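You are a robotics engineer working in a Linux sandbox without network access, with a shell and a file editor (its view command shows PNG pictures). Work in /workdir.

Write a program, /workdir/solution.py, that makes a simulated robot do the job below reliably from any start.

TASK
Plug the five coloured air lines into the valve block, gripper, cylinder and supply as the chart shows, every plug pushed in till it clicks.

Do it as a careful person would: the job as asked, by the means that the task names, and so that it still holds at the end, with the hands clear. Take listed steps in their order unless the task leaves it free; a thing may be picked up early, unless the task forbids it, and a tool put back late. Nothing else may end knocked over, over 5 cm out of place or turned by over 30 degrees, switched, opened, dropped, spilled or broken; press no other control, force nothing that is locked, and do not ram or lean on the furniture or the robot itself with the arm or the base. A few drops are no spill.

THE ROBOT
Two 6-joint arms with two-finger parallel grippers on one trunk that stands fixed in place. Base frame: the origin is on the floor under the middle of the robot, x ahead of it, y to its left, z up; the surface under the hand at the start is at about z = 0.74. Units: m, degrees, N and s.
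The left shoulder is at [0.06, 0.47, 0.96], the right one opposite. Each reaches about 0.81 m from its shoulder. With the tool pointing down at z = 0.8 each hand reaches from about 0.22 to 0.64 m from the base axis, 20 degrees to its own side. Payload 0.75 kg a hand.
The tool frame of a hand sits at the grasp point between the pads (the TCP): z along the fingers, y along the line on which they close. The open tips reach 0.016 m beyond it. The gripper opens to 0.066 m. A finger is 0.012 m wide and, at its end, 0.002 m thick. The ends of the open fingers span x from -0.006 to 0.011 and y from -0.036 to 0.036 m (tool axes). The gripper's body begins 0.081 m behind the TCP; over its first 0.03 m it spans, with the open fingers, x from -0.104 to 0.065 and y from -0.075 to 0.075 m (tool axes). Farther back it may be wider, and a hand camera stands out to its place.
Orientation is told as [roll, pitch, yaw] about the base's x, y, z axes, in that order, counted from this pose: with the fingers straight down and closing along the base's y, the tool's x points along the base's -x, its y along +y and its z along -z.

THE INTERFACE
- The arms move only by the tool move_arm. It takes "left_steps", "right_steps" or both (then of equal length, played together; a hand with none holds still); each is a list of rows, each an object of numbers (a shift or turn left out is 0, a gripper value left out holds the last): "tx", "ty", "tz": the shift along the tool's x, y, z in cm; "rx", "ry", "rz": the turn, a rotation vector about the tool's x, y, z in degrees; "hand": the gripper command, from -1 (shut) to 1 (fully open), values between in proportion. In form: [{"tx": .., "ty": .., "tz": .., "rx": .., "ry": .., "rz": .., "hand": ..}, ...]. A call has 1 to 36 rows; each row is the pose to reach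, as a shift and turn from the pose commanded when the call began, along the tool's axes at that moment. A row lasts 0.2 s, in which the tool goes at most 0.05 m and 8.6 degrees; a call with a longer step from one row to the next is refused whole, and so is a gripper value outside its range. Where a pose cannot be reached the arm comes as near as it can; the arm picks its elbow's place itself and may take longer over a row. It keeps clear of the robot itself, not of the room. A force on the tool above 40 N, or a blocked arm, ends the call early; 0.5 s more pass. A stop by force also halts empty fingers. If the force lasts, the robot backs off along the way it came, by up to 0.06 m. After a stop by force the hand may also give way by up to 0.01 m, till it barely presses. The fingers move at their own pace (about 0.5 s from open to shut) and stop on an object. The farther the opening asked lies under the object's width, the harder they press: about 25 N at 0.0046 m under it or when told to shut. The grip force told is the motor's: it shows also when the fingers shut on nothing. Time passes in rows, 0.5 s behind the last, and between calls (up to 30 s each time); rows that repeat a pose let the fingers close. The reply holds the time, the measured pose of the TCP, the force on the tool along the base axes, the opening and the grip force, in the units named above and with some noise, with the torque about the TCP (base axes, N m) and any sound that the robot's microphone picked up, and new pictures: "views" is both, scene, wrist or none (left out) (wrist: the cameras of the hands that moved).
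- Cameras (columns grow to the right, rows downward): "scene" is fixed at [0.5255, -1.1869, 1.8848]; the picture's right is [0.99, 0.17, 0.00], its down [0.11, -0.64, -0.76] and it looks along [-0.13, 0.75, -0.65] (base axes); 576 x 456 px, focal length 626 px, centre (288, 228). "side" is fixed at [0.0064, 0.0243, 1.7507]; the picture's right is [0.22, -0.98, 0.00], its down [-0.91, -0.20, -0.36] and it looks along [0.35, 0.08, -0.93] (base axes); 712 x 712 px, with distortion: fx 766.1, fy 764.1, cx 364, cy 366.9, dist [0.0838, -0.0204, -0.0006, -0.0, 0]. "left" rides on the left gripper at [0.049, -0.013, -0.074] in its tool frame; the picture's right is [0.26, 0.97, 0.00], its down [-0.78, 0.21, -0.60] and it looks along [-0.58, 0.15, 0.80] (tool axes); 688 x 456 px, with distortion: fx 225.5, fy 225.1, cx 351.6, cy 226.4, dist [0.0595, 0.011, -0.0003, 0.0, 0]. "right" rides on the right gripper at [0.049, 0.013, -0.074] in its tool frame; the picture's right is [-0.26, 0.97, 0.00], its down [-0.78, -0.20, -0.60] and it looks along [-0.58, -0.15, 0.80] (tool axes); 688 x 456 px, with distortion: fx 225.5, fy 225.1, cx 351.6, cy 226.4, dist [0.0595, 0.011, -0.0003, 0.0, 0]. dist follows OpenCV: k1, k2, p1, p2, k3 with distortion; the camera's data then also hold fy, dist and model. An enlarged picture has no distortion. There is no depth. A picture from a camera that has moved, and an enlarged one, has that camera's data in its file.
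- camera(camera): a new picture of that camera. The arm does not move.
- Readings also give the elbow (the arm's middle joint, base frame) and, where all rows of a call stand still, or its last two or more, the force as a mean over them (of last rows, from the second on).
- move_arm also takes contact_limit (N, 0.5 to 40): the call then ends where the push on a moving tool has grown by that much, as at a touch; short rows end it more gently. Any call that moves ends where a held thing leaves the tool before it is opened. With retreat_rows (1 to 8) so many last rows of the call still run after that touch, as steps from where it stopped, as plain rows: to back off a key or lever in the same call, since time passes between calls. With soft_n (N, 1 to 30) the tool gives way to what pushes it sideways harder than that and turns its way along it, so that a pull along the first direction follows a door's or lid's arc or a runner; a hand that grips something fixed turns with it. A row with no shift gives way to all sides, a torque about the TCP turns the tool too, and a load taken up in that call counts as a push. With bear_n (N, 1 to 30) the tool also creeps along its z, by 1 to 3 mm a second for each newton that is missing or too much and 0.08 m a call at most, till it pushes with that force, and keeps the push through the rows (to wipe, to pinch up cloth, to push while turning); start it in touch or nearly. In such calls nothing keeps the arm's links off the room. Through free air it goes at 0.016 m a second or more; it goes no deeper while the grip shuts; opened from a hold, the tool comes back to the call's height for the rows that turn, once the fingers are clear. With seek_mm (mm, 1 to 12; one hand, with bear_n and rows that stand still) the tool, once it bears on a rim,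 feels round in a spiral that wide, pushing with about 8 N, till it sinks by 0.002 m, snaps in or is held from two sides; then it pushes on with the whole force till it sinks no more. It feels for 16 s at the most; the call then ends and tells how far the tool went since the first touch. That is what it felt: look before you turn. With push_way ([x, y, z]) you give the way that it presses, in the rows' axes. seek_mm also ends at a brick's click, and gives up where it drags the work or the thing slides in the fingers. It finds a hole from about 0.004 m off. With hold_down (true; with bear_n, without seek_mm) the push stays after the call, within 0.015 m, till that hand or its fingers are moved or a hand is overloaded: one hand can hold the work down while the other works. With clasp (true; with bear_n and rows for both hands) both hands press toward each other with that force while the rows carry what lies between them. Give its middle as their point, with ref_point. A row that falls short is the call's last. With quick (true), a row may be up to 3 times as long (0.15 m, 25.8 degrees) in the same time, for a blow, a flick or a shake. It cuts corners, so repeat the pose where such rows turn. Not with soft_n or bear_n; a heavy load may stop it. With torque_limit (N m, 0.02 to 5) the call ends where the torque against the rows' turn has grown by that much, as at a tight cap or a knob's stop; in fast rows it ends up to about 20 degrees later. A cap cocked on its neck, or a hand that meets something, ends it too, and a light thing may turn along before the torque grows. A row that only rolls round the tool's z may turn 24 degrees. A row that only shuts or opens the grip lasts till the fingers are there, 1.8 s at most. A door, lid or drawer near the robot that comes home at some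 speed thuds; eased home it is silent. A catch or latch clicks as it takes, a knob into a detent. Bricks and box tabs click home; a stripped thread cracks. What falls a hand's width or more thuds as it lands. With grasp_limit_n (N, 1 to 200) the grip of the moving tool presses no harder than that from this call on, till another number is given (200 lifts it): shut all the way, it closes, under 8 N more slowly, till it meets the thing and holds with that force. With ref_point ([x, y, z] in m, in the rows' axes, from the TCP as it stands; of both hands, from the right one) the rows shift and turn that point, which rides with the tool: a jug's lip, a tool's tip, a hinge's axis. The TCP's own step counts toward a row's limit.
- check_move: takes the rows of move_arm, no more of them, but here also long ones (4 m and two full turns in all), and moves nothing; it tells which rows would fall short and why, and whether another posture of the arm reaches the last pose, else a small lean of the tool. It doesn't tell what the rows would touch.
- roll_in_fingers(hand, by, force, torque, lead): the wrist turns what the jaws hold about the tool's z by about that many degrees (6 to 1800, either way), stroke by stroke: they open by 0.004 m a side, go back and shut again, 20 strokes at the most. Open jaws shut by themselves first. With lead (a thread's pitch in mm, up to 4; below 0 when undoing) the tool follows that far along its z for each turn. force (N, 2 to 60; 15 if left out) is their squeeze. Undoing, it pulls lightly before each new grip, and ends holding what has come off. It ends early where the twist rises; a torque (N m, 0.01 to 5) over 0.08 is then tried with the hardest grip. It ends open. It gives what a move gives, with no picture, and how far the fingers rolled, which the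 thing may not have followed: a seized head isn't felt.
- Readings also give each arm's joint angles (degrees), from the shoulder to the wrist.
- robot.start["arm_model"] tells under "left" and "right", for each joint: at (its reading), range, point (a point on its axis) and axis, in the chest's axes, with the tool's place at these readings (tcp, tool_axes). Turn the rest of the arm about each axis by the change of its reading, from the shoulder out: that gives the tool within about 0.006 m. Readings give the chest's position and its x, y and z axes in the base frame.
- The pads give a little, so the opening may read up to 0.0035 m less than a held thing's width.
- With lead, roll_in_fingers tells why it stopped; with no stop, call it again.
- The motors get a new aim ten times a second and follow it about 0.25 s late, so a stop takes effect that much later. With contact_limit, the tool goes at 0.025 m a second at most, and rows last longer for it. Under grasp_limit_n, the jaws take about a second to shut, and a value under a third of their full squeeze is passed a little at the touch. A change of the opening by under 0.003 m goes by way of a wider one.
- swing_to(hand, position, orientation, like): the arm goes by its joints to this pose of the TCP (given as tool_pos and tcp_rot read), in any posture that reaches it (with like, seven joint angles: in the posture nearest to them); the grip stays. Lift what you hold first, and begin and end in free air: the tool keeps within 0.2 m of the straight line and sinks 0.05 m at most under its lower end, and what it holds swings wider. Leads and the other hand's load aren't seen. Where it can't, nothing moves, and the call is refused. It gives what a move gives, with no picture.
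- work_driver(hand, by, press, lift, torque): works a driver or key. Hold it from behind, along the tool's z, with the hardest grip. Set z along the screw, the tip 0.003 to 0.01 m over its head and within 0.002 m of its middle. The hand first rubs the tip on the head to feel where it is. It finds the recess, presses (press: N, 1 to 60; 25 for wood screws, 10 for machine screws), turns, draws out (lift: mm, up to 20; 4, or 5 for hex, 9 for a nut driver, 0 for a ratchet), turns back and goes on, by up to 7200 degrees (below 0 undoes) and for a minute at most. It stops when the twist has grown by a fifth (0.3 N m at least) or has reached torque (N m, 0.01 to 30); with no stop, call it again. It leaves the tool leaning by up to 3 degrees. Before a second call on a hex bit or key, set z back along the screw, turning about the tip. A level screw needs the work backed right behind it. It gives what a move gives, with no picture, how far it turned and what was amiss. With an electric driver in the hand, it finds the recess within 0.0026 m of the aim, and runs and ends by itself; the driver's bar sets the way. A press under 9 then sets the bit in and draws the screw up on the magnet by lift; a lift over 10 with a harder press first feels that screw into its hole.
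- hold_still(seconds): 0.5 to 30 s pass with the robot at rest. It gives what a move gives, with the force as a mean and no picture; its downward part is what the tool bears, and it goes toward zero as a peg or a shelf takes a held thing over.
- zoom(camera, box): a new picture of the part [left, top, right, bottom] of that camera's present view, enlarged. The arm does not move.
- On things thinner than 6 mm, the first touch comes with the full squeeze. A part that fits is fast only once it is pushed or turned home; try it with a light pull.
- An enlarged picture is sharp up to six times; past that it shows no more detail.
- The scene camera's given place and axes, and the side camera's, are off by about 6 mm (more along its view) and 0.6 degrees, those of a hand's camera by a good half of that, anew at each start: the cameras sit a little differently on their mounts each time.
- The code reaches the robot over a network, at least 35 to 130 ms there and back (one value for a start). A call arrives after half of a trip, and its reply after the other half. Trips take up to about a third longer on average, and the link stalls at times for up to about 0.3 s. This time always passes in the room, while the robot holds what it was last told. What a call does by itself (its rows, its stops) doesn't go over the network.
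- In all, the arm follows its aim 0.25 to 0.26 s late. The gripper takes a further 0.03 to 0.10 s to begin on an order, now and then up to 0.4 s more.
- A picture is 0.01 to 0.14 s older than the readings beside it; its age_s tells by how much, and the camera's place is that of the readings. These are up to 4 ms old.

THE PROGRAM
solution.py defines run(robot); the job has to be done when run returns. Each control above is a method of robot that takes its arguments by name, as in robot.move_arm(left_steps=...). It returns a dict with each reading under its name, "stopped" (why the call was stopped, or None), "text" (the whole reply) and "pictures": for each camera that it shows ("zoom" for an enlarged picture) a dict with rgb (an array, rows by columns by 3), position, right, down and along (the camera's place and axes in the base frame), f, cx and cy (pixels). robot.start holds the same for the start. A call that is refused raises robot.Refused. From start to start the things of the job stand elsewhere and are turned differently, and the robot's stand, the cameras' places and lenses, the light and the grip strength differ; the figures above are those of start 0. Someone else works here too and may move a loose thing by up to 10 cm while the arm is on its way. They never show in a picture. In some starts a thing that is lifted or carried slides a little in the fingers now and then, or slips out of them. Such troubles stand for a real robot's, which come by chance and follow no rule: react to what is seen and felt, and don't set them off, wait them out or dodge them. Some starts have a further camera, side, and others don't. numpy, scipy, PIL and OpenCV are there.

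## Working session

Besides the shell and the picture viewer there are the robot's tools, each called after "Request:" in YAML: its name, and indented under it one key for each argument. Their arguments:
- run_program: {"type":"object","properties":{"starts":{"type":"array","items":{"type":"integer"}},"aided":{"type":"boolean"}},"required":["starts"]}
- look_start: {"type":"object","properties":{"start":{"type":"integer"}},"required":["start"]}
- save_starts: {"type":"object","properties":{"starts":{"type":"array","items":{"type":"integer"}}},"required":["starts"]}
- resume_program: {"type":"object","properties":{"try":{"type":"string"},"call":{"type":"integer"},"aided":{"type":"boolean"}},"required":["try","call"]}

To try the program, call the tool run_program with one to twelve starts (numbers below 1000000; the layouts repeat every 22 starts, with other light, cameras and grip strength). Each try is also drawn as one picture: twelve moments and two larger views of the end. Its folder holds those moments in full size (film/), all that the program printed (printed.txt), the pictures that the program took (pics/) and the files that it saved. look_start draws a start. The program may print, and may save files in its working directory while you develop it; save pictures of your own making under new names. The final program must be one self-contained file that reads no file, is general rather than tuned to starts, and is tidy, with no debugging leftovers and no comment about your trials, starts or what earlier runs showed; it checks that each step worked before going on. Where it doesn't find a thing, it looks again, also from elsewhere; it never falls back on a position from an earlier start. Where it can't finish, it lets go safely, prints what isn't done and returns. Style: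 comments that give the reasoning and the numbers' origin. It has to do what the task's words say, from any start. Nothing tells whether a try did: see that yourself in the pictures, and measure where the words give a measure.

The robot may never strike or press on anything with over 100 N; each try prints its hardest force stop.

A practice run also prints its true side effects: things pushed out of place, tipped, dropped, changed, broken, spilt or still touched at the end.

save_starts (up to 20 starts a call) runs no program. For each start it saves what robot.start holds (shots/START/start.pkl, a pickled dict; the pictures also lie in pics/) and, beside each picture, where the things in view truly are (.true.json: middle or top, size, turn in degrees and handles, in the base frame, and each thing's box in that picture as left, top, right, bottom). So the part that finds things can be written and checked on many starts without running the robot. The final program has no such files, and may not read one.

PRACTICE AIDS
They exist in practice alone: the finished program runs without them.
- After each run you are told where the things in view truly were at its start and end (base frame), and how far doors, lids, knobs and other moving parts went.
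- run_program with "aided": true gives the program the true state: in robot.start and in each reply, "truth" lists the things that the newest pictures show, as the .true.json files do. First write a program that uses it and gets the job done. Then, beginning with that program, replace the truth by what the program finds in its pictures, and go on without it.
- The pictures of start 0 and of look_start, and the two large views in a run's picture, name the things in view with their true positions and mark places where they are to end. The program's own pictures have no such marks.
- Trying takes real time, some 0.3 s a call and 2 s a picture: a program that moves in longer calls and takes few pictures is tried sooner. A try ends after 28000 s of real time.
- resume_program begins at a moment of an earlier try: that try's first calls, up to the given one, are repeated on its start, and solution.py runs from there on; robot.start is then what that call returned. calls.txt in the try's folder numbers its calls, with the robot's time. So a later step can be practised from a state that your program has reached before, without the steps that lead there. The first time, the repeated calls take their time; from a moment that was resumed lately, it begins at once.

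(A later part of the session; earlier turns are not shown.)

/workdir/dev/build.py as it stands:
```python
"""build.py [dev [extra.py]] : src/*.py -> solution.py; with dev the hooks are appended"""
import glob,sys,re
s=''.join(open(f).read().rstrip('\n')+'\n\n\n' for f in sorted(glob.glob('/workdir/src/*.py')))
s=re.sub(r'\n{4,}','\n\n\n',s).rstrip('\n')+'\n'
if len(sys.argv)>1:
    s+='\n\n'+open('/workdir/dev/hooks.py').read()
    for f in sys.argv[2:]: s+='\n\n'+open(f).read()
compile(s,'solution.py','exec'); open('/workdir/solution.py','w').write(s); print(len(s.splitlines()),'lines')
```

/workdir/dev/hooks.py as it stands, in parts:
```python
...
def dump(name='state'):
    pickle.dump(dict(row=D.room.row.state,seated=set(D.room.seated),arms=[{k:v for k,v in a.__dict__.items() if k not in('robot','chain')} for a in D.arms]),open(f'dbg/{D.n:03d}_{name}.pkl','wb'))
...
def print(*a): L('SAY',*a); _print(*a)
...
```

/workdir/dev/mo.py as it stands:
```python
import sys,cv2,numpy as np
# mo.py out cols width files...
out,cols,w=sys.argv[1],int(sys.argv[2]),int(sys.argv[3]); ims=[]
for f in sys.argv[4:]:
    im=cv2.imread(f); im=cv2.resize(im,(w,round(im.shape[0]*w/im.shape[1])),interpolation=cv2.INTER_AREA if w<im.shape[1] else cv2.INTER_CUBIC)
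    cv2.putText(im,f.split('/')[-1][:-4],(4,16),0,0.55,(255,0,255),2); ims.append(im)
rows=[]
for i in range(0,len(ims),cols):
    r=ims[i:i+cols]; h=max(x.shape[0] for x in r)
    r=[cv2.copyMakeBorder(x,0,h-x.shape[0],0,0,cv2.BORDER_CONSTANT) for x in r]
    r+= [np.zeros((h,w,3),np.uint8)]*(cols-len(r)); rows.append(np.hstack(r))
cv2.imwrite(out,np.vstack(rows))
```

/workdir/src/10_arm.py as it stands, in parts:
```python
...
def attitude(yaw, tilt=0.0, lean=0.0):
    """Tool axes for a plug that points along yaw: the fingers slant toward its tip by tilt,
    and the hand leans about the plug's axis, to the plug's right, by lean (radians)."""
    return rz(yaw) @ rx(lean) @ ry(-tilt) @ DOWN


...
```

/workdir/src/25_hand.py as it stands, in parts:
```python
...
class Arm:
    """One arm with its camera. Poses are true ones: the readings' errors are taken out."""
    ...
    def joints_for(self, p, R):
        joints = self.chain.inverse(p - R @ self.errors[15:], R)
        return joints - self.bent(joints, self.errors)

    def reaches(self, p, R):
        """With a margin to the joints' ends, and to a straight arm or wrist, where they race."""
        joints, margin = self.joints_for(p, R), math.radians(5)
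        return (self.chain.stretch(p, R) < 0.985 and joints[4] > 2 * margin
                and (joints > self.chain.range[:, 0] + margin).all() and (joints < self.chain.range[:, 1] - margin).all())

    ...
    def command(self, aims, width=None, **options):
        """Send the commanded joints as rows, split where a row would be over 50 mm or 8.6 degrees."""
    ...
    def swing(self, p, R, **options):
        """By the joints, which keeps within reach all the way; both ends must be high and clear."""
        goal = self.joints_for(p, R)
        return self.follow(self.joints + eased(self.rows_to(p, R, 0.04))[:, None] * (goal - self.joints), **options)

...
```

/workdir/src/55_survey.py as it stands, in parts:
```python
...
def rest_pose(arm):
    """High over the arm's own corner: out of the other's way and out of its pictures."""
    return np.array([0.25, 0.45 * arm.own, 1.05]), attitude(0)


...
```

```bash
cd /workdir && cp -r src bak/002 && cat runs/012_start5/log.txt | cut -c1-170 | head -150; tail -1 runs/012_start5/log.txt
```

```text
[ 36    76] calibrated [502.5 342.7   4.1] rms 0.19 [7, 8]
[ 46    89] scene [38, 40, 43, 45] yel:LL435 gre:LL435 blu:LL435 red:LL430 bla:LL430
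[ 46    89] PICK yellow left at [-67.4 -92.2] yaw 92 tilt/lean [20.  0.] w/along [22. -3.]
[ 49    96]  hover like 0.91 share 0.91 moved [ 0.4  0.1 -0.3] [-0.6  0.  -0.4] vs truth [ 1.9  0.3 -0.3]
[ 53   100]   settle [1.4 0.6 1.5] F [-7.   5.4  3.5]
[ 57   104]   settle [ 0.8  0.8 -0.1] F [11.4 -8.8 -7.6]
[ 60   107]  hold share 0.80 [ -3.4   0.3 -11. ] [-0.3 20.   0.2] vs truth [ 2.5  0.7 -0.4]
[ 60   107]  picked width 13.00
[ 63   112]  hold share 0.79 [ -3.4   0.3 -10.9] [-0.3 19.7  0.1] vs truth [ 1.1  2.1 -0. ]
[ 63   112]  port AIR lean 0 fit 0.96 [-0.2 -0.8 -0.1]
[ 64   113]   settle [ 0.3 -0.4  0.2] F [-9.   2.6  2.3]
[ 64   113]  push from [-3.7 -0.4  0.2] [-0.1  0.1  0.2]
[ 65   114]    at [ 1.2  0.  -0.7] F [-9.9  3.5  2.8] w 13.00
[ 66   115]    at [ 3.6  0.  -0.7] F [-13.9   3.5   2.9] w 13.00
[ 67   116]    at [ 5.2  0.3 -0.7] F [-15.2   3.3   5.4] w 13.00
[ 68   117]    at [ 7.   0.4 -0.9] F [-22.1   4.    6.9] w 13.00
[ 69   118] heard snap
[ 69   118]    at [ 9.4  0.4 -1. ] F [-19.2   3.1   3.2] w 13.00
[ 69   118]  pushed True
[ 83   137] scene [75, 77, 80, 82] yel:SL435 gre:LL430 blu:LL435 red:LL430 bla:LL430
[ 83   137] PICK yellow left at [ -78.3 -401.3] yaw 285 tilt/lean [20. 10.] w/along [18. -3.]
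[ 86   144]  hover like 0.95 share 0.89 moved [-0.4  0.3 -0.3] [ 0.9 -0.2 -0.8] vs truth [ 1.5  1.4 -0.3]
[ 90   148]   settle [ 0.6 -1.7  2. ] F [ 0.9 -0.8 -6.5]
[ 94   152]   settle [-2.3  2.1  0.6] F [  8.7 -12.3  -4.1]
[ 97   155]  hold share 0.76 [  0.9   0.2 -14.3] [-0.1 19.4 -0.1] vs truth [ 1.7  1.  -0.7]
[ 97   155]  picked width 12.70
[100   160]  hold share 0.80 [  0.7   0.3 -14.1] [-0.2 19.1 -0.2] vs truth [ 2.3  1.1 -1.3]
[100   160]  port P lean 0 fit 0.93 [-0.   0.2  0. ]
[104   164]   settle [ 0.1  0.7 -1.4] F [  9.1 -12.   -7. ]
[104   164]  push from [-3.9  0.7 -1.4] [-0.   0.3  0. ]
[105   165]    at [ 2.4 -0.   0.7] F [-12.   13.    1.8] w 12.70
[106   166]    at [ 3.9  0.2 -0.3] F [-13.9  13.5   3.2] w 12.70
[107   167]    at [ 5.   0.1 -0.1] F [-18.5  14.6   2.8] w 12.70
[108   168]    at [ 6.6  0.1 -0.3] F [-23.3  16.7   4.5] w 12.70
[109   169] heard snap
[109   169]    at [10.6  0.4 -0.5] F [-22.   13.    2.8] w 12.70
[109   169]  pushed True
[123   189] scene [115, 117, 120, 122] yel:SS340 gre:LL435 blu:LL435 red:LL430 bla:LL435
[123   189] PICK green left at [-166.9   13.2] yaw 100 tilt/lean [20.  0.] w/along [22. -3.]
[126   196]  hover like 0.89 share 0.91 moved [ 0.1 -0.7 -0.4] [1.  0.5 0.9] vs truth [ 2.6 -0.5 -0.4]
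[130   200]   settle [-0.5  1.  -0.6] F [ 6.3 -4.3 -7.2]
[134   204]   settle [-0.6  0.7  0.2] F [ 1.4 -0.8  5.1]
[137   207]  hold share 0.83 [ -3.5   0.2 -11.7] [-0.2 20.3  0. ] vs truth [ 2.3 -0.1 -0.6]
[137   207]  picked width 13.00
[140   213]  hold share 0.81 [ -3.6   0.3 -11.9] [-0.1 20.4 -0. ] vs truth [ 0.7  1.6 -1.4]
[140   213]  port OPEN lean 0 fit 0.96 [-0.5 -0.6 -0.2]
[144   217]   settle [-2.2  0.5 -1.1] F [ 7.5 -5.1 -6.9]
[144   217]  push from [-6.2  0.4 -1.1] [ 0.1  0.4 -0.1]
[145   218]    at [ 1.5 -0.2 -0.6] F [-9.4  5.3  2.1] w 13.00
[146   219]    at [ 3.4 -0.2 -0.6] F [-9.7  3.6  1.6] w 13.00
[147   220]    at [ 4.7  0.1 -0.7] F [-13.8   4.4   3.4] w 13.00
[148   220]    at [ 6.4  0.  -0.9] F [-16.1   4.    4.4] w 13.00
[149   221]    at [ 7.2  0.  -0.9] F [-17.5   4.8   3.3] w 13.00
[150   222] heard snap
[150   222]    at [10.3  0.4 -1. ] F [-16.8   3.    0.2] w 13.00
[150   222]  pushed True
[164   241] scene [156, 158, 161, 163] yel:SS335 gre:SL435 blu:LL430 red:LL430 bla:LL435
[164   241] PICK green left at [ -80.3 -468. ] yaw 288 tilt/lean [36. 10.] w/along [22. -3.]
[167   248]  hover like 0.94 share 0.79 moved [-1.2  0.3 -0.9] [-0.3 -0.4 -0. ] vs truth [ 2.   1.6 -0.9]
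[171   252]   settle [ 1.9  1.5 -2.1] F [-8.9 14.3  4.6]
[175   256]   settle [2.6 0.2 2.3] F [-9.5 16.4  6.9]
[178   259]  hold share 0.85 [ -2.8   0.1 -14.4] [-0.  36.3 -1.2] vs truth [ 1.1  1.8 -0.5]
[178   259]  picked width 12.90
[181   264]  hold share 0.83 [ -2.9   0.2 -14.3] [-0.  36.3 -2.6] vs truth [ 1.1  0.9 -0.7]
[181   264]  port B lean 0 fit 0.94 [-0.2 -0.  -0.2]
[185   268]   settle [-1.2  1.5 -1.7] F [-1.5  2.7  3.9]
[185   268]  push from [-5.2  1.5 -1.7] [0.3 0.  0. ]
[186   269]    at [ 2.5 -0.2 -1. ] F [-9.6 10.7  4.7] w 12.80
[187   270]    at [ 4.1  0.3 -0.8] F [-12.9  11.2   5.8] w 12.80
[188   271]    at [ 6.2  0.2 -0.8] F [-15.6  12.3   6.5] w 12.80
[189   272]    at [ 7.   0.2 -0.8] F [-20.1  13.3   6.6] w 12.80
[190   273] heard snap
[190   273]    at [10.8  0.2 -0.9] F [-18.4  10.9   3.9] w 12.90
[190   273]  pushed True
[204   292] scene [196, 198, 201, 203] yel:SS435 gre:SS445 blu:LL435 red:LL430 bla:LL430
[204   292] PICK black right at [-145.1 -514.9] yaw 290 tilt/lean [20.  0.] w/along [22. -3.]
[207   299]  hover like 0.93 share 0.82 moved [-0.2 -0.2 -0.3] [-1.5  0.3 -1.1] vs truth [ 2.3  0.  -0.3]
[210   302]   settle [-0.2 -0.5  0.2] F [ 8.4 11.4 -6.3]
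[213   306]   settle [-0.5 -0.5  0.6] F [-6.1 -8.2  1.5]
[216   308]  hold share 0.81 [ -2.   -0.2 -12. ] [ 0.2 20.1  0.5] vs truth [ 2.2  0.4 -0.3]
[216   308]  picked width 12.90
[219   313]  hold share 0.79 [ -1.9  -0.2 -12. ] [ 0.2 20.   0.7] vs truth [ 1.7  0.7 -0.1]
[219   313]  port PUSH lean 0 fit 0.96 [ 0.2 -0.3  0.1]
[223   317]   settle [0.3 0.9 1.2] F [ 3.8  3.7 -6.5]
[223   317]  push from [-3.7  0.8  1.2] [ 0.2 -0.2 -0.1]
[224   318]    at [0.6 0.2 0.5] F [-10.4  -7.9   4.7] w 12.90
[225   319]    at [2.4 0.5 0.4] F [-14.   -9.7   5.1] w 12.90
[226   320]    at [3.9 0.4 0.6] F [-16.9  -7.9   4.9] w 12.90
[227   320]    at [5.8 0.4 0.5] F [-19.3  -9.1   4.4] w 12.90
[228   321] heard snap
[228   321]    at [9.  0.4 0.2] F [-17.6  -6.1   2.7] w 12.90
[228   321]  pushed True
[242   341] scene [234, 236, 239, 241] yel:SS435 gre:SS445 blu:LL430 red:LL430 bla:SL440
[242   341] PICK black left at [-153.6  -89.9] yaw 80 tilt/lean [ 28. -10.] w/along [22. -3.]
[245   348]  hover like 0.79 share 0.70 moved [-0.7 -5.3 -0.3] [-0.8  0.2  2.2] vs truth [ 1.6 -1.1 -0.3]
[249   352]   settle [1.5 0.9 1. ] F [-1.5  1.1  1.8]
[253   356]   settle [-0.2  1.   0.3] F [0.7 2.8 7.5]
[256   359] SAY the black plug does not show in the fingers as it should
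[270   380] scene [262, 264, 267, 269] yel:SS440 gre:SS445 blu:LL435 red:LL430 bla:SL430
[270   380] PICK black left at [-187.1  -96.9] yaw 98 tilt/lean [20.  0.] w/along [22. -3.]
[273   387]  hover like 0.84 share 0.88 moved [ 0.2 -0.7 -0.3] [-0.   0.2  0.5] vs truth [ 3.  -0.7 -0.3]
[274   388]   settle [ 0.7  0.3 -0. ] F [ 0.7 -2.2  4.2]
[275   389]   settle [ 0.1 -0.3  0.7] F [ 1.6 -2.   3.5]
[278   392]  hold share 0.80 [ -2.8   0.1 -11.8] [-0.  20.1 -0.4] vs truth [ 2.9 -1.  -0.9]
[278   392]  picked width 12.80
[281   398]  hold share 0.81 [ -1.9   0.2 -11.3] [ 0.1 20.  -0.2] vs truth [ 1.2  2.1 -0. ]
[281   398]  port D lean -24 fit 0.96 [0.  0.7 0. ]
[285   402]   settle [-0.9  0.2 -0. ] F [ 2.6 -3.8 -8.7]
[285   402]  push from [-4.9  0.1 -0. ] [ 0.1 -0.1 -0.4]
[286   403]    at [ 0.3  0.3 -3.3] F [-12.1  14.    3.6] w 12.80
[287   404]    at [ 1.3 -0.8 -2.4] F [-15.5  14.9   5.4] w 12.80
[288   404]    at [ 3.  -0.5 -1.6] F [-13.8   9.6   3.6] w 12.80
[289   405]    at [ 4.9 -0.8 -1.8] F [-22.7  17.5   5.6] w 12.80
[290   406] heard snap
[290   406]    at [ 9.1 -0.5 -1.7] F [-22.5  15.4   5.6] w 12.80
[290   406]  pushed True
[304   427] scene [296, 298, 301, 303] yel:SS440 gre:SS235 blu:LL435 red:LL430 bla:SS400
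[304   427] PICK blue left at [-201.7   71.8] yaw 90 tilt/lean [20.  0.] w/along [22. -3.]
[307   433]  hover like 0.88 share 0.91 moved [ 0.4 -1.5 -0.3] [ 0.1  0.1 -0.6] vs truth [ 1.9 -0.9 -0.3]
[310   437]   settle [ 0.1 -0.2  0.1] F [ 7.6 -3.  -7.2]
[314   441]   settle [-0.6 -1.   0.1] F [1.6 0.1 4.4]
[317   444]  hold share 0.79 [ -1.7   0.2 -12.3] [-0.1 20.  -0.3] vs truth [ 2.3  0.3 -0.6]
[317   444]  picked width 13.10
[320   449]  hold share 0.79 [ -1.7   0.2 -12.3] [ 0.1 19.8 -0.6] vs truth [ 1.6  0.6 -0.4]
[320   449]  port CLOSE lean 0 fit 0.96 [-0.5 -0.8 -0.2]
[324   453]   settle [-0.3 -0.7  1. ] F [ 1.6 -0.2 -8. ]
[324   453]  push from [-4.3 -0.7  1. ] [ 0.3 -0.1 -0. ]
[325   454]    at [ 0.6 -0.1 -1.2] F [-8.5  5.8  2.5] w 13.10
[326   455]    at [ 3.7 -0.3 -0.5] F [-12.8   6.9   4.2] w 13.10
[327   456]    at [ 4.2 -0.2 -0.6] F [-11.6   3.9   4.1] w 13.10
[328   456]    at [ 6.8 -0.  -0.7] F [-14.5   4.8   5.3] w 13.10
[329   457]    at [ 9.  -0.  -0.5] F [-18.2   6.7   3.1] w 13.10
[330   458] heard snap
[330   458]    at [10.9  0.3 -0.8] F [-19.6   5.2   3.6] w 13.10
[330   458]  pushed True
[344   478] scene [336, 338, 341, 343] yel:SS445 gre:SS235 blu:SL435 red:LL430 bla:SS395
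[344   478] PICK blue left at [-206.9 -450.6] yaw 280 tilt/lean [20.  0.] w/along [22. -3.]
[347   484]  hover like 0.90 share 0.91 moved [-1.9  1.3 -0.3] [ 1.7 -0.2 -0.8] vs truth [ 1.6  1.5 -0.3]
[351   488]   settle [4.1 0.4 1.5] F [  8.2 -17.   -6.2]
[355   493]   settle [ 0.5  1.4 -0.1] F [-4.6 11.4  8.1]
[358   495]  hold share 0.79 [  0.2   0.1 -11.5] [-0.3 20.6  0.1] vs truth [1.6 1.5 0.2]
[358   495]  picked width 12.80
[361   500]  hold share 0.78 [  0.1   0.2 -11.5] [-0.5 20.7  0.2] vs truth [1.3 1.5 0.2]
[361   500]  port A lean 0 fit 0.96 [-0.2  0.2 -0.1]
[364   503]   settle [ 0.4 -0.4  0.2] F [ 11.1 -10.6  -6.2]
[364   503]  push from [-3.6 -0.4  0.2] [ 0.1 -0.2  0.1]
[365   504]    at [ 1.4 -0.1 -0.3] F [-10.3   9.4   4.8] w 12.80
[366   505]    at [ 3.3 -0.  -0.2] F [-11.8   9.5   4. ] w 12.80
[367   506]    at [ 4.5 -0.  -0.3] F [-15.2  10.2   5.2] w 12.80
[368   507]    at [ 5.9  0.1 -0.2] F [-16.3   7.7   4.6] w 12.80
[462   629] end; real 1068.06 cpu 33.17
```

View /workdir/runs/012_start5/film.png

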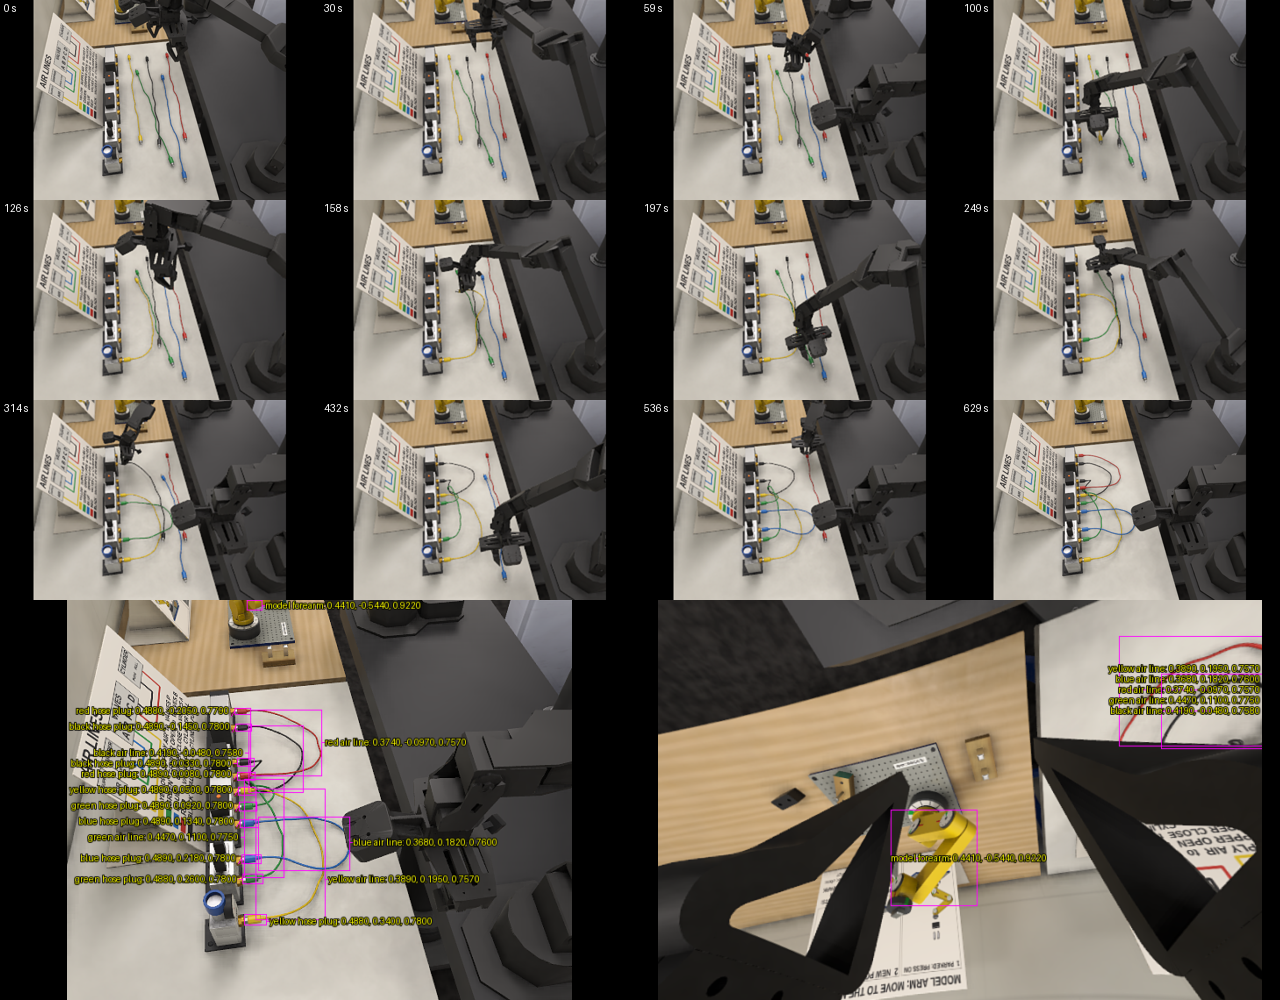

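```bash
cd /workdir && ls runs/012_start5/dbg | grep jpg | tr '\n' ' '; python3 dev/mo.py v/a.png 3 640 $(ls runs/012_start5/dbg/*scene.jpg | sed -n '2,10p'); python3 dev/mo.py v/b.png 4 460 runs/012_start5/dbg/{245_hover,063_port,219_port,281_port,086_hover,097_hold}.jpg runs/012_start5/pics/256_zoom.png runs/012_start5/dbg/273_hover.jpg
```

```text
046_scene.jpg 049_hover.jpg 060_hold.jpg 063_port.jpg 083_scene.jpg 086_hover.jpg 097_hold.jpg 100_port.jpg 123_scene.jpg 126_hover.jpg 137_hold.jpg 140_port.jpg 164_scene.jpg 167_hover.jpg 178_hold.jpg 181_port.jpg 204_scene.jpg 207_hover.jpg 216_hold.jpg 219_port.jpg 242_scene.jpg 245_hover.jpg 270_scene.jpg 273_hover.jpg 278_hold.jpg 281_port.jpg 304_scene.jpg 307_hover.jpg 317_hold.jpg 320_port.jpg 344_scene.jpg 347_hover.jpg 358_hold.jpg 361_port.jpg 384_scene.jpg 387_hover.jpg 397_hold.jpg 400_port.jpg 423_scene.jpg 426_hover.jpg 436_hold.jpg 439_port.jpg 462_scene.jpg [ WARN:0@0.023] global loadsave.cpp:275 findDecoder imread_('runs/012_start5/pics/256_zoom.png'): can't open/read file: check file path/integrity
Traceback (most recent call last):
  File "/workdir/dev/mo.py", line 5, in <module>
    im=cv2.imread(f); im=cv2.resize(im,(w,round(im.shape[0]*w/im.shape[1])),interpolation=cv2.INTER_AREA if w<im.shape[1] else cv2.INTER_CUBIC)
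                                                ^^^^^^^^
AttributeError: 'NoneType' object has no attribute 'shape'
```

View /workdir/v/a.png

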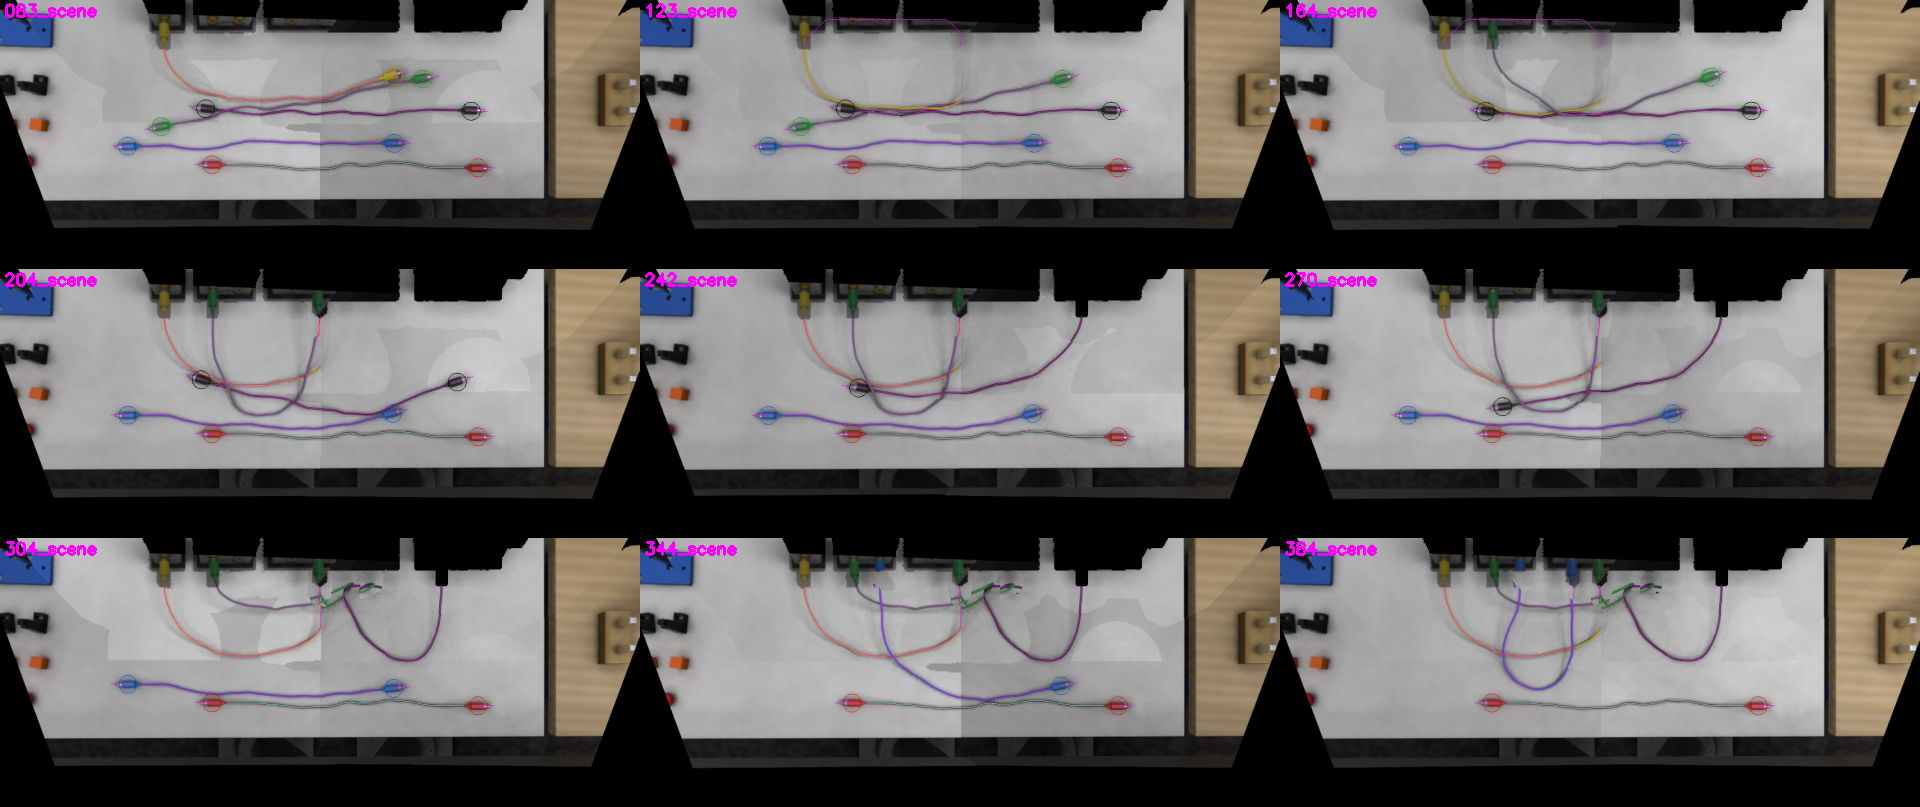

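View /workdir/v/b.png

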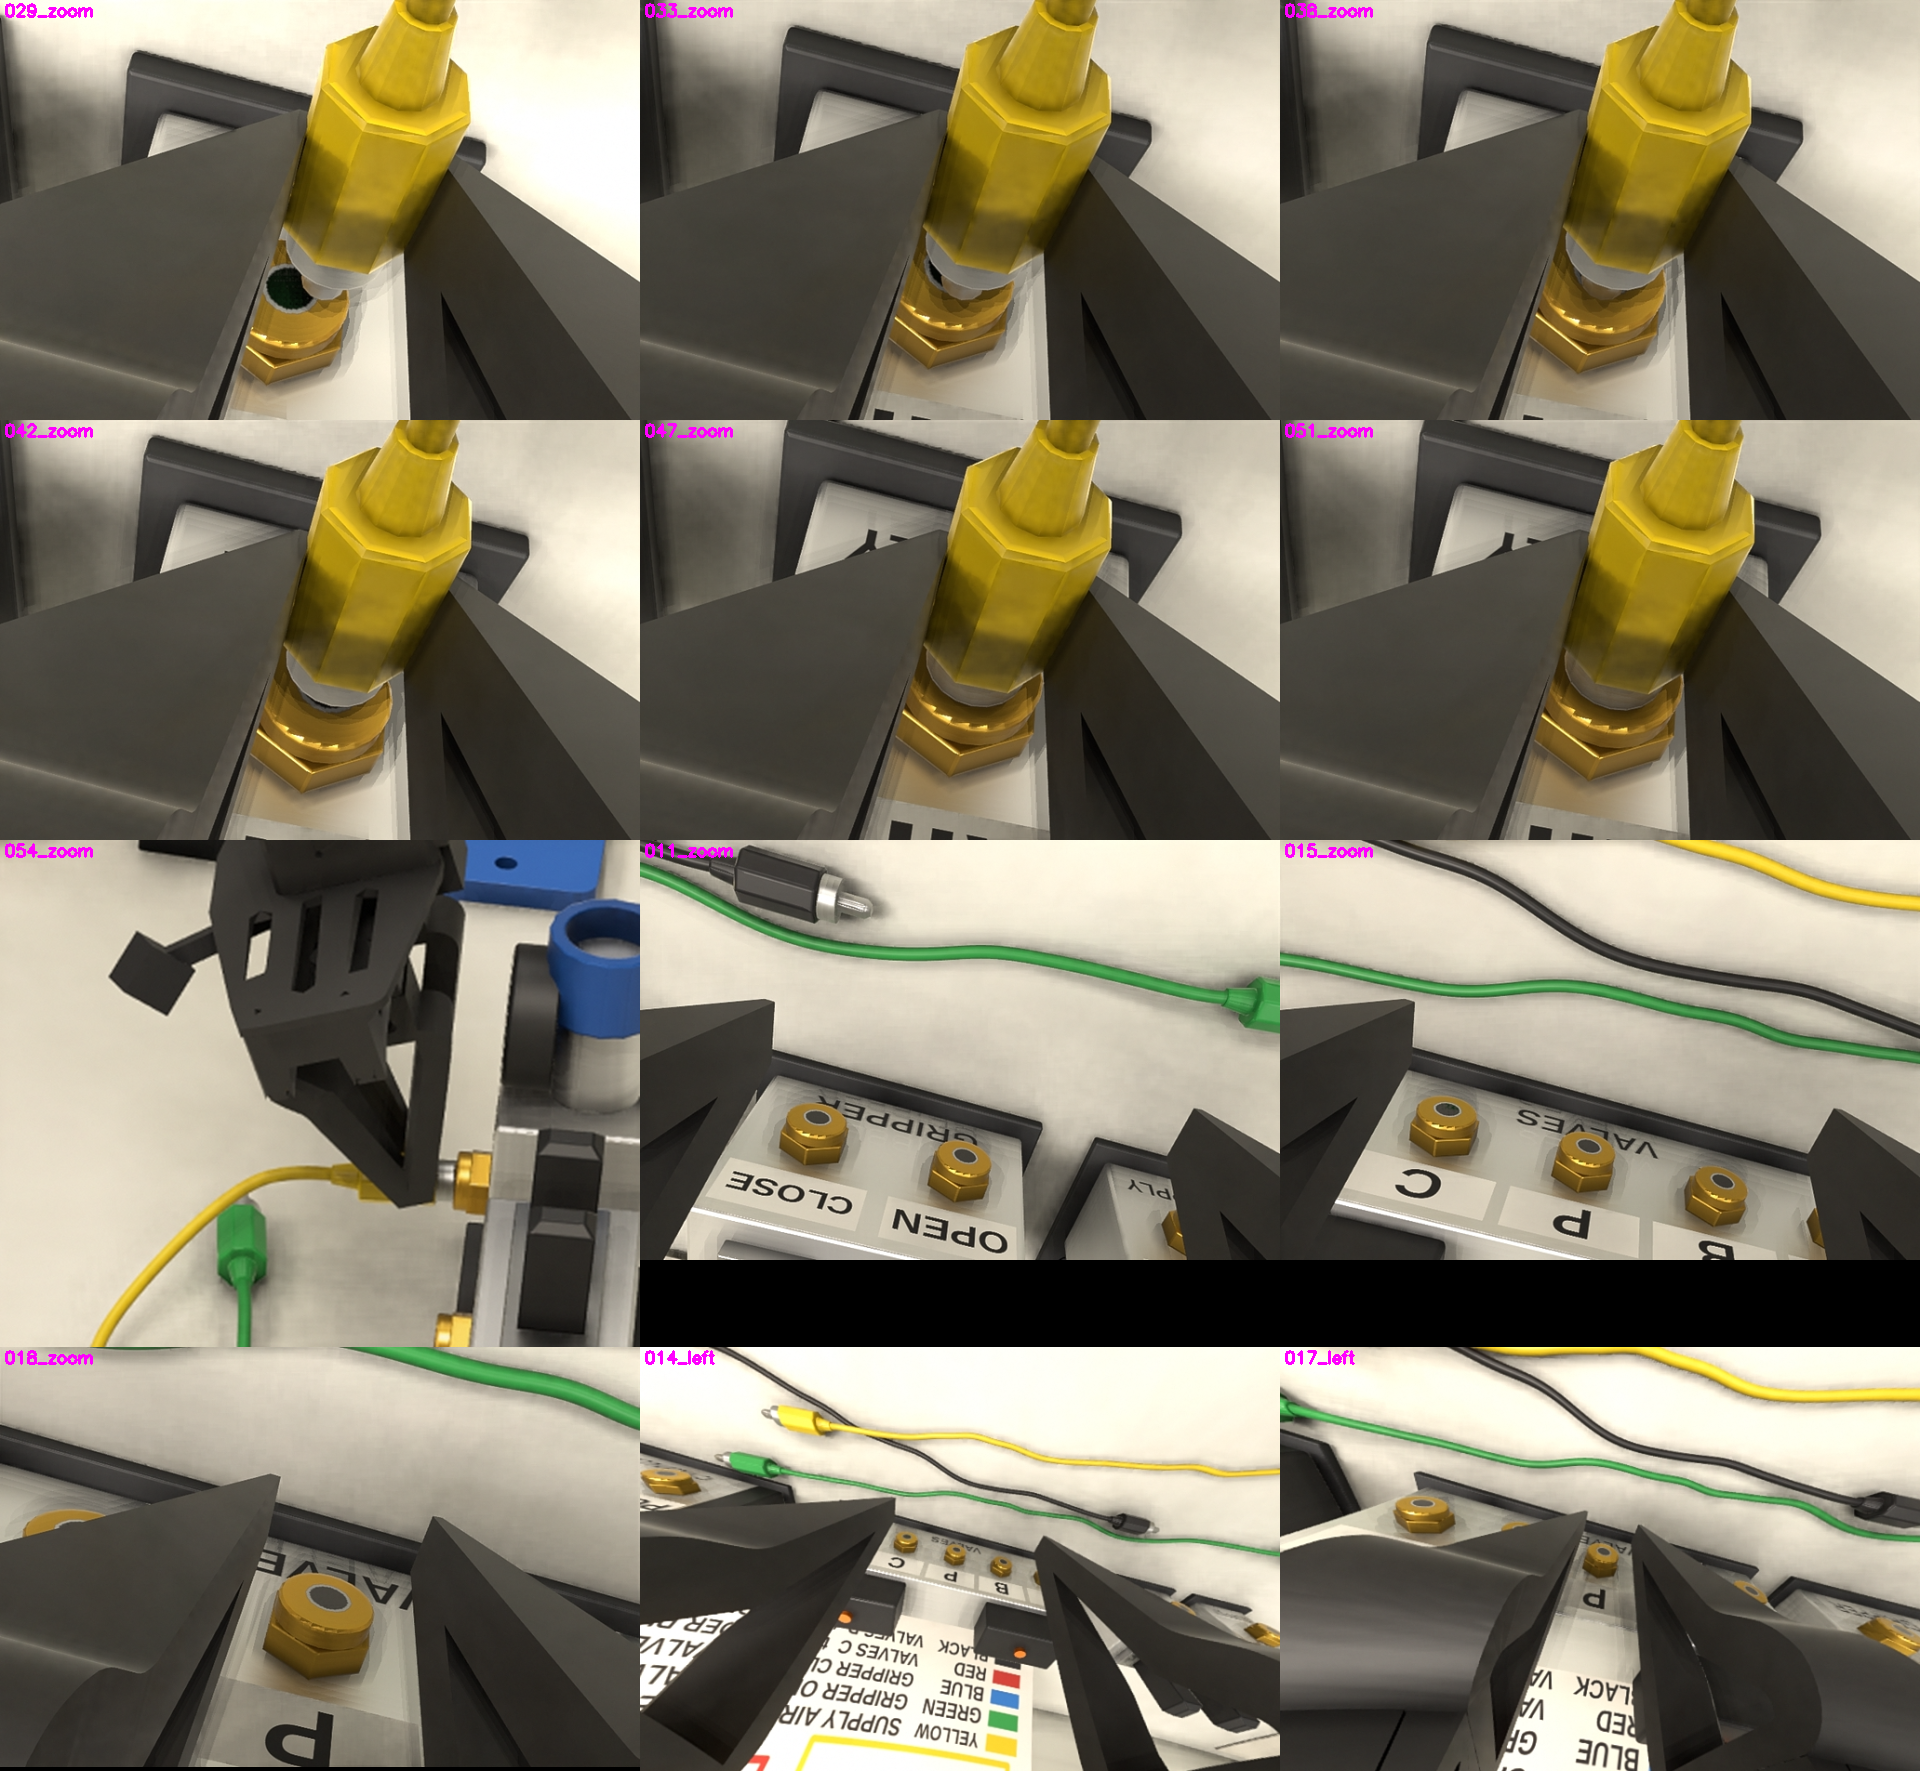

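```bash
cd /workdir && ls runs/012_start5 runs/012_start5/pics | head -30 | tr '\n' ' '; sed -n 45,56p runs/012_start5/calls.txt | cut -c1-300; du -sh runs/012_start5; python3 - <<'E'
import os,glob
fs=sorted(glob.glob('/workdir/runs/012_start5/pics/*.png')); print(len(fs),[os.path.basename(f) for f in fs[:5]+fs[-5:]])
fs=sorted(glob.glob('/workdir/runs/012_start5/dbg/*')); t0=os.path.getmtime(fs[0]); print([(os.path.basename(f)[:5],round(os.path.getmtime(f)-t0)) for f in fs if 'jpg' in f])
E
```

```text
runs/012_start5: calls.txt dbg film film.png log.txt looks.pkl pics printed.txt solution.py  runs/012_start5/pics: 000_left.json 000_left.png 000_right.json 000_right.png 000_scene.json 000_scene.png 000_side.json 000_side.png 005_zoom.json 005_zoom.png 008_zoom.json 008_zoom.png 010_zoom.json 010_zoom.png 013_zoom.json 013_zoom.png 015_zoom.json 015_zoom.png 45 86.4 s zoom
46 89.1 s move_arm
47 94.3 s move_arm
48 95.5 s move_arm
49 95.6 s zoom
50 96.9 s move_arm
51 97.9 s move_arm
52 98.9 s move_arm
53 99.9 s move_arm
54 101.3 s move_arm
55 102.2 s move_arm
56 103.2 s move_arm
40M	runs/012_start5
100 ['000_left.png', '000_right.png', '000_scene.png', '000_side.png', '005_zoom.png', '485_zoom.png', '500_zoom.png', '502_zoom.png', '505_zoom.png', '507_zoom.png']
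[('046_s', 0), ('049_h', 8), ('060_h', 24), ('063_p', 40), ('083_s', 77), ('086_h', 85), ('097_h', 107), ('100_p', 121), ('123_s', 166), ('126_h', 173), ('137_h', 191), ('140_p', 209), ('164_s', 260), ('167_h', 268), ('178_h', 286), ('181_p', 305), ('204_s', 355), ('207_h', 364), ('216_h', 378), ('219_p', 395), ('242_s', 442), ('245_h', 450), ('270_s', 515), ('273_h', 522), ('278_h', 531), ('281_p', 553), ('304_s', 601), ('307_h', 608), ('317_h', 620), ('320_p', 634), ('344_s', 677), ('347_h', 683), ('358_h', 699), ('361_p', 712), ('384_s', 752), ('387_h', 759), ('397_h', 773), ('400_p', 787), ('423_s', 831), ('426_h', 840), ('436_h', 858), ('439_p', 876), ('462_s', 955)]
```

```bash
cd /workdir && cat > dev/x_settle.py <<'E'
def _run(robot):
    arms=[Arm(robot,s) for s in('left','right')]; rng=np.random.default_rng(int(robot.start['left_tool_pos'][0]*1e4)); out=[]; print('t0',time.time())
    arms[0].swing(*rest_pose(arms[0])); a=arms[1]; a.swing(*rest_pose(a))
    for k in range(8):
        while True:
            p=np.array([rng.uniform(0.25,0.45),rng.uniform(-0.35,0.1),0.9]); R=attitude(rng.choice([0,-1.57,1.57]),0.35,rng.uniform(-.3,.3))
            if a.reaches(p,R): break
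        q=a.joints_for(p,R); a.command([q]); out.append(('far',a.aim.copy(),a.joints.copy()))
        for j in range(9):
            step=np.radians(rng.choice([0.1,0.25,0.5,1.0,2.0],6)*rng.choice([-1,1],6)*[.5,.7,1,1,1,1])
            a.command([a.aim+step]); out.append(('step',a.aim.copy(),a.joints.copy()))
            if j==4: a.command([a.aim]); out.append(('wait',a.aim.copy(),a.joints.copy()))
    pickle.dump(out,open('steps.pkl','wb')); print('t1',time.time())
E
python3 dev/build.py dev dev/x_settle.py
```

```text
1333 lines
```

Request:
run_program:
  starts: [2,3,5,11]
  aided: true

```text
start 2: the program ran to its end; ended at 87 s after 90 calls; force stops 0; side effects: none; picture: runs/013_start2/film.png
truly, at the start (base frame, m): red air line middle [0.318, -0.027, 0.743]; red hose plug middle [0.312, 0.211, 0.747], turned -5.0 degrees; red hose plug middle [0.327, -0.264, 0.747], turned 1.0 degrees; blue air line middle [0.277, 0.036, 0.743]; blue hose plug middle [0.272, 0.273, 0.747], turned -7.0 degrees; blue hose plug middle [0.281, -0.202, 0.747], turned -7.0 degrees; yellow air line middle [0.404, 0.04, 0.744]; yellow hose plug middle [0.456, 0.27, 0.747], turned -6.0 degrees; yellow hose plug middle [0.332, -0.185, 0.747], turned 168.0 degrees; black air line middle [0.379, 0.018, 0.743]; black hose plug middle [0.356, 0.254, 0.747], turned -8.0 degrees; black hose plug middle [0.398, -0.217, 0.747], turned -14.0 degrees; green air line middle [0.409, 0.148, 0.744]; green hose plug middle [0.398, 0.382, 0.747], turned -19.0 degrees; green hose plug middle [0.446, -0.085, 0.747], turned -3.0 degrees; air line chart middle [0.71, 0.091, 0.873], turned -84.0 degrees
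truly, at the end (base frame, m): red air line middle [0.318, -0.027, 0.743]; red hose plug middle [0.312, 0.211, 0.747], turned -5.0 degrees; red hose plug middle [0.327, -0.264, 0.747], turned 1.0 degrees; blue air line middle [0.277, 0.036, 0.743]; blue hose plug middle [0.272, 0.273, 0.747], turned -7.0 degrees; blue hose plug middle [0.281, -0.202, 0.747], turned -7.0 degrees; yellow air line middle [0.404, 0.04, 0.744]; yellow hose plug middle [0.456, 0.27, 0.747], turned -6.0 degrees; yellow hose plug middle [0.332, -0.185, 0.747], turned 168.0 degrees; black air line middle [0.379, 0.018, 0.743]; black hose plug middle [0.356, 0.254, 0.747], turned -8.0 degrees; black hose plug middle [0.398, -0.217, 0.747], turned -14.0 degrees; green air line middle [0.409, 0.148, 0.744]; green hose plug middle [0.398, 0.382, 0.747], turned -19.0 degrees; green hose plug middle [0.446, -0.085, 0.747], turned -3.0 degrees; red thumb nut middle [0.272, 0.59, 0.747], turned -90.0 degrees
truly, parts that move: model arm flange turns from -30 (shut) to 150 (open) degrees: 0 at the start, 0 to 0 on the way, 0 at the end
t0 1797978091.5742264
t1 1797978194.1322312

start 3: the program crashed; ended at 6 s after 3 calls; force stops 0; side effects: none; picture: runs/013_start3/film.png
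truly, at the start (base frame, m): red air line middle [0.278, -0.1, 0.743]; red hose plug middle [0.279, 0.137, 0.747], turned -9.0 degrees; red hose plug middle [0.277, -0.337, 0.747], turned -9.0 degrees; blue air line middle [0.339, -0.076, 0.743]; blue hose plug middle [0.339, 0.162, 0.747], turned -8.0 degrees; blue hose plug middle [0.338, -0.313, 0.747], turned -8.0 degrees; yellow air line middle [0.45, 0.044, 0.744]; yellow hose plug middle [0.406, 0.277, 0.747], turned 0.0 degrees; yellow hose plug middle [0.509, -0.186, 0.747], turned -69.0 degrees; black air line middle [0.445, -0.115, 0.743]; black hose plug middle [0.495, 0.111, 0.747], turned -9.0 degrees; black hose plug middle [0.402, -0.343, 0.747], turned -15.0 degrees; green air line middle [0.487, -0.146, 0.744]; green hose plug middle [0.45, 0.069, 0.747], turned -54.0 degrees; green hose plug middle [0.487, -0.377, 0.747], turned 3.0 degrees; model forearm middle [0.491, -0.694, 0.922], turned to 120.0 degrees (shut 0.0, open 120.0)
truly, at the end (base frame, m): red air line middle [0.278, -0.1, 0.743]; red hose plug middle [0.279, 0.137, 0.747], turned -9.0 degrees; red hose plug middle [0.277, -0.337, 0.747], turned -9.0 degrees; blue air line middle [0.339, -0.076, 0.743]; blue hose plug middle [0.339, 0.162, 0.747], turned -8.0 degrees; blue hose plug middle [0.338, -0.313, 0.747], turned -8.0 degrees; yellow air line middle [0.45, 0.044, 0.744]; yellow hose plug middle [0.406, 0.277, 0.747], turned 0.0 degrees; yellow hose plug middle [0.509, -0.186, 0.747], turned -69.0 degrees; black air line middle [0.445, -0.115, 0.743]; black hose plug middle [0.495, 0.111, 0.747], turned -9.0 degrees; black hose plug middle [0.402, -0.343, 0.747], turned -15.0 degrees; green air line middle [0.487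, -0.146, 0.744]; green hose plug middle [0.45, 0.069, 0.747], turned -54.0 degrees; green hose plug middle [0.487, -0.377, 0.747], turned 3.0 degrees; red thumb nut middle [0.322, 0.44, 0.747], turned -90.0 degrees
truly, parts that move: model forearm turns from 0 (shut) to 120 (open) degrees: 120 at the start, 120 to 120 on the way, 120 at the end
t0 1797978093.5814683
Traceback (most recent call last):
  File "solution.py", line 1317, in run
    try: _run(Proxy(robot))
         ~~~~^^^^^^^^^^^^^^
  File "solution.py", line 1328, in _run
    q=a.joints_for(p,R); a.command([q]); out.append(('far',a.aim.copy(),a.joints.copy()))
                         ~~~~~~~~~^^^^^
  File "solution.py", line 1251, in w
    r=fn(*a,**k)
  File "solution.py", line 371, in command
    reply = self.robot.move_arm(**{self.side + "_steps": rows}, **options)
  File "solution.py", line 1241, in call
    r=fn(**kw); D.n+=1; D.t=r.get('time_s',D.t); D.last=r
Refused: row 7 steps farther than a row can; nothing moved

start 5: the program crashed; ended at 6 s after 3 calls; force stops 0; side effects: none; picture: runs/013_start5/film.png
truly, at the start (base frame, m): red air line middle [0.262, 0.027, 0.743]; red hose plug middle [0.266, 0.264, 0.747], turned -10.0 degrees; red hose plug middle [0.258, -0.21, 0.747], turned -9.0 degrees; blue air line middle [0.302, 0.176, 0.743]; blue hose plug middle [0.299, 0.413, 0.747], turned -7.0 degrees; blue hose plug middle [0.303, -0.062, 0.747], turned -8.0 degrees; yellow air line middle [0.442, 0.012, 0.743]; yellow hose plug middle [0.434, 0.25, 0.747], turned -7.0 degrees; yellow hose plug middle [0.448, -0.225, 0.747], turned -6.0 degrees; black air line middle [0.359, 0.038, 0.743]; black hose plug middle [0.366, 0.275, 0.747], turned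 -12.0 degrees; black hose plug middle [0.36, -0.199, 0.747], turned -7.0 degrees; green air line middle [0.375, 0.121, 0.743]; green hose plug middle [0.333, 0.354, 0.747], turned 2.0 degrees; green hose plug middle [0.418, -0.113, 0.747], turned 4.0 degrees; air line chart middle [0.674, -0.038, 0.873], turned -89.0 degrees
truly, at the end (base frame, m): red air line middle [0.262, 0.027, 0.743]; red hose plug middle [0.266, 0.264, 0.747], turned -10.0 degrees; red hose plug middle [0.258, -0.21, 0.747], turned -9.0 degrees; blue air line middle [0.302, 0.176, 0.743]; blue hose plug middle [0.299, 0.413, 0.747], turned -7.0 degrees; blue hose plug middle [0.303, -0.062, 0.747], turned -8.0 degrees; yellow air line middle [0.442, 0.012, 0.743]; yellow hose plug middle [0.434, 0.25, 0.747], turned -7.0 degrees; yellow hose plug middle [0.448, -0.225, 0.747], turned -6.0 degrees; black air line middle [0.359, 0.038, 0.743]; black hose plug middle [0.366, 0.275, 0.747], turned -12.0 degrees; black hose plug middle [0.36, -0.199, 0.747], turned -7.0 degrees; green air line middle [0.375, 0.121, 0.743]; green hose plug middle [0.333, 0.354, 0.747], turned 2.0 degrees; green hose plug middle [0.418, -0.113, 0.747], turned 4.0 degrees; model forearm middle [0.441, -0.544, 0.922], turned to 120.0 degrees (shut 0.0, open 120.0)
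truly, parts that move: model forearm turns from 0 (shut) to 120 (open) degrees: 120 at the start, 120 to 120 on the way, 120 at the end
t0 1797978095.9679086
Traceback (most recent call last):
  File "solution.py", line 1317, in run
    try: _run(Proxy(robot))
         ~~~~^^^^^^^^^^^^^^
  File "solution.py", line 1328, in _run
    q=a.joints_for(p,R); a.command([q]); out.append(('far',a.aim.copy(),a.joints.copy()))
                         ~~~~~~~~~^^^^^
  File "solution.py", line 1251, in w
    r=fn(*a,**k)
  File "solution.py", line 371, in command
    reply = self.robot.move_arm(**{self.side + "_steps": rows}, **options)
  File "solution.py", line 1241, in call
    r=fn(**kw); D.n+=1; D.t=r.get('time_s',D.t); D.last=r
Refused: row 1 steps farther than a row can; nothing moved

start 11: the program ran to its end; ended at 90 s after 90 calls; force stops 0; side effects: none; picture: runs/013_start11/film.png
truly, at the start (base frame, m): red air line middle [0.295, -0.105, 0.743]; red hose plug middle [0.299, 0.133, 0.747], turned -10.0 degrees; red hose plug middle [0.291, -0.342, 0.747], turned -9.0 degrees; blue air line middle [0.401, 0.162, 0.743]; blue hose plug middle [0.457, 0.392, 0.747], turned -22.0 degrees; blue hose plug middle [0.345, -0.069, 0.747], turned -24.0 degrees; yellow air line middle [0.5, -0.031, 0.744]; yellow hose plug middle [0.474, 0.2, 0.747], turned -69.0 degrees; yellow hose plug middle [0.496, -0.264, 0.747], turned 4.0 degrees; black air line middle [0.471, 0.068, 0.746]; black hose plug middle [0.428, 0.301, 0.751], turned -174.0 degrees; black hose plug middle [0.542, -0.159, 0.747], turned 17.0 degrees; green air line middle [0.479, 0.047, 0.743]; green hose plug middle [0.509, 0.279, 0.747], turned -11.0 degrees; green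 hose plug middle [0.46, -0.187, 0.747], turned -4.0 degrees
truly, at the end (base frame, m): red air line middle [0.295, -0.105, 0.743]; red hose plug middle [0.299, 0.133, 0.747], turned -10.0 degrees; red hose plug middle [0.291, -0.342, 0.747], turned -9.0 degrees; blue air line middle [0.401, 0.162, 0.743]; blue hose plug middle [0.457, 0.392, 0.747], turned -22.0 degrees; blue hose plug middle [0.345, -0.069, 0.747], turned -24.0 degrees; yellow air line middle [0.5, -0.031, 0.744]; yellow hose plug middle [0.474, 0.2, 0.747], turned -69.0 degrees; yellow hose plug middle [0.496, -0.264, 0.747], turned 4.0 degrees; black air line middle [0.471, 0.068, 0.746]; black hose plug middle [0.428, 0.301, 0.751], turned -174.0 degrees; black hose plug middle [0.542, -0.159, 0.747], turned 17.0 degrees; green air line middle [0.479, 0.047, 0.743]; green hose plug middle [0.509, 0.279, 0.747], turned -11.0 degrees; green hose plug middle [0.46, -0.187, 0.747], turned -4.0 degrees; red thumb nut middle [0.322, 0.54, 0.747], turned -90.0 degrees
truly, parts that move: model forearm turns from 0 (shut) to 120 (open) degrees: 120 at the start, 120 to 120 on the way, 120 at the end
t0 1797978095.7364872
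t1 1797978200.8891594
```

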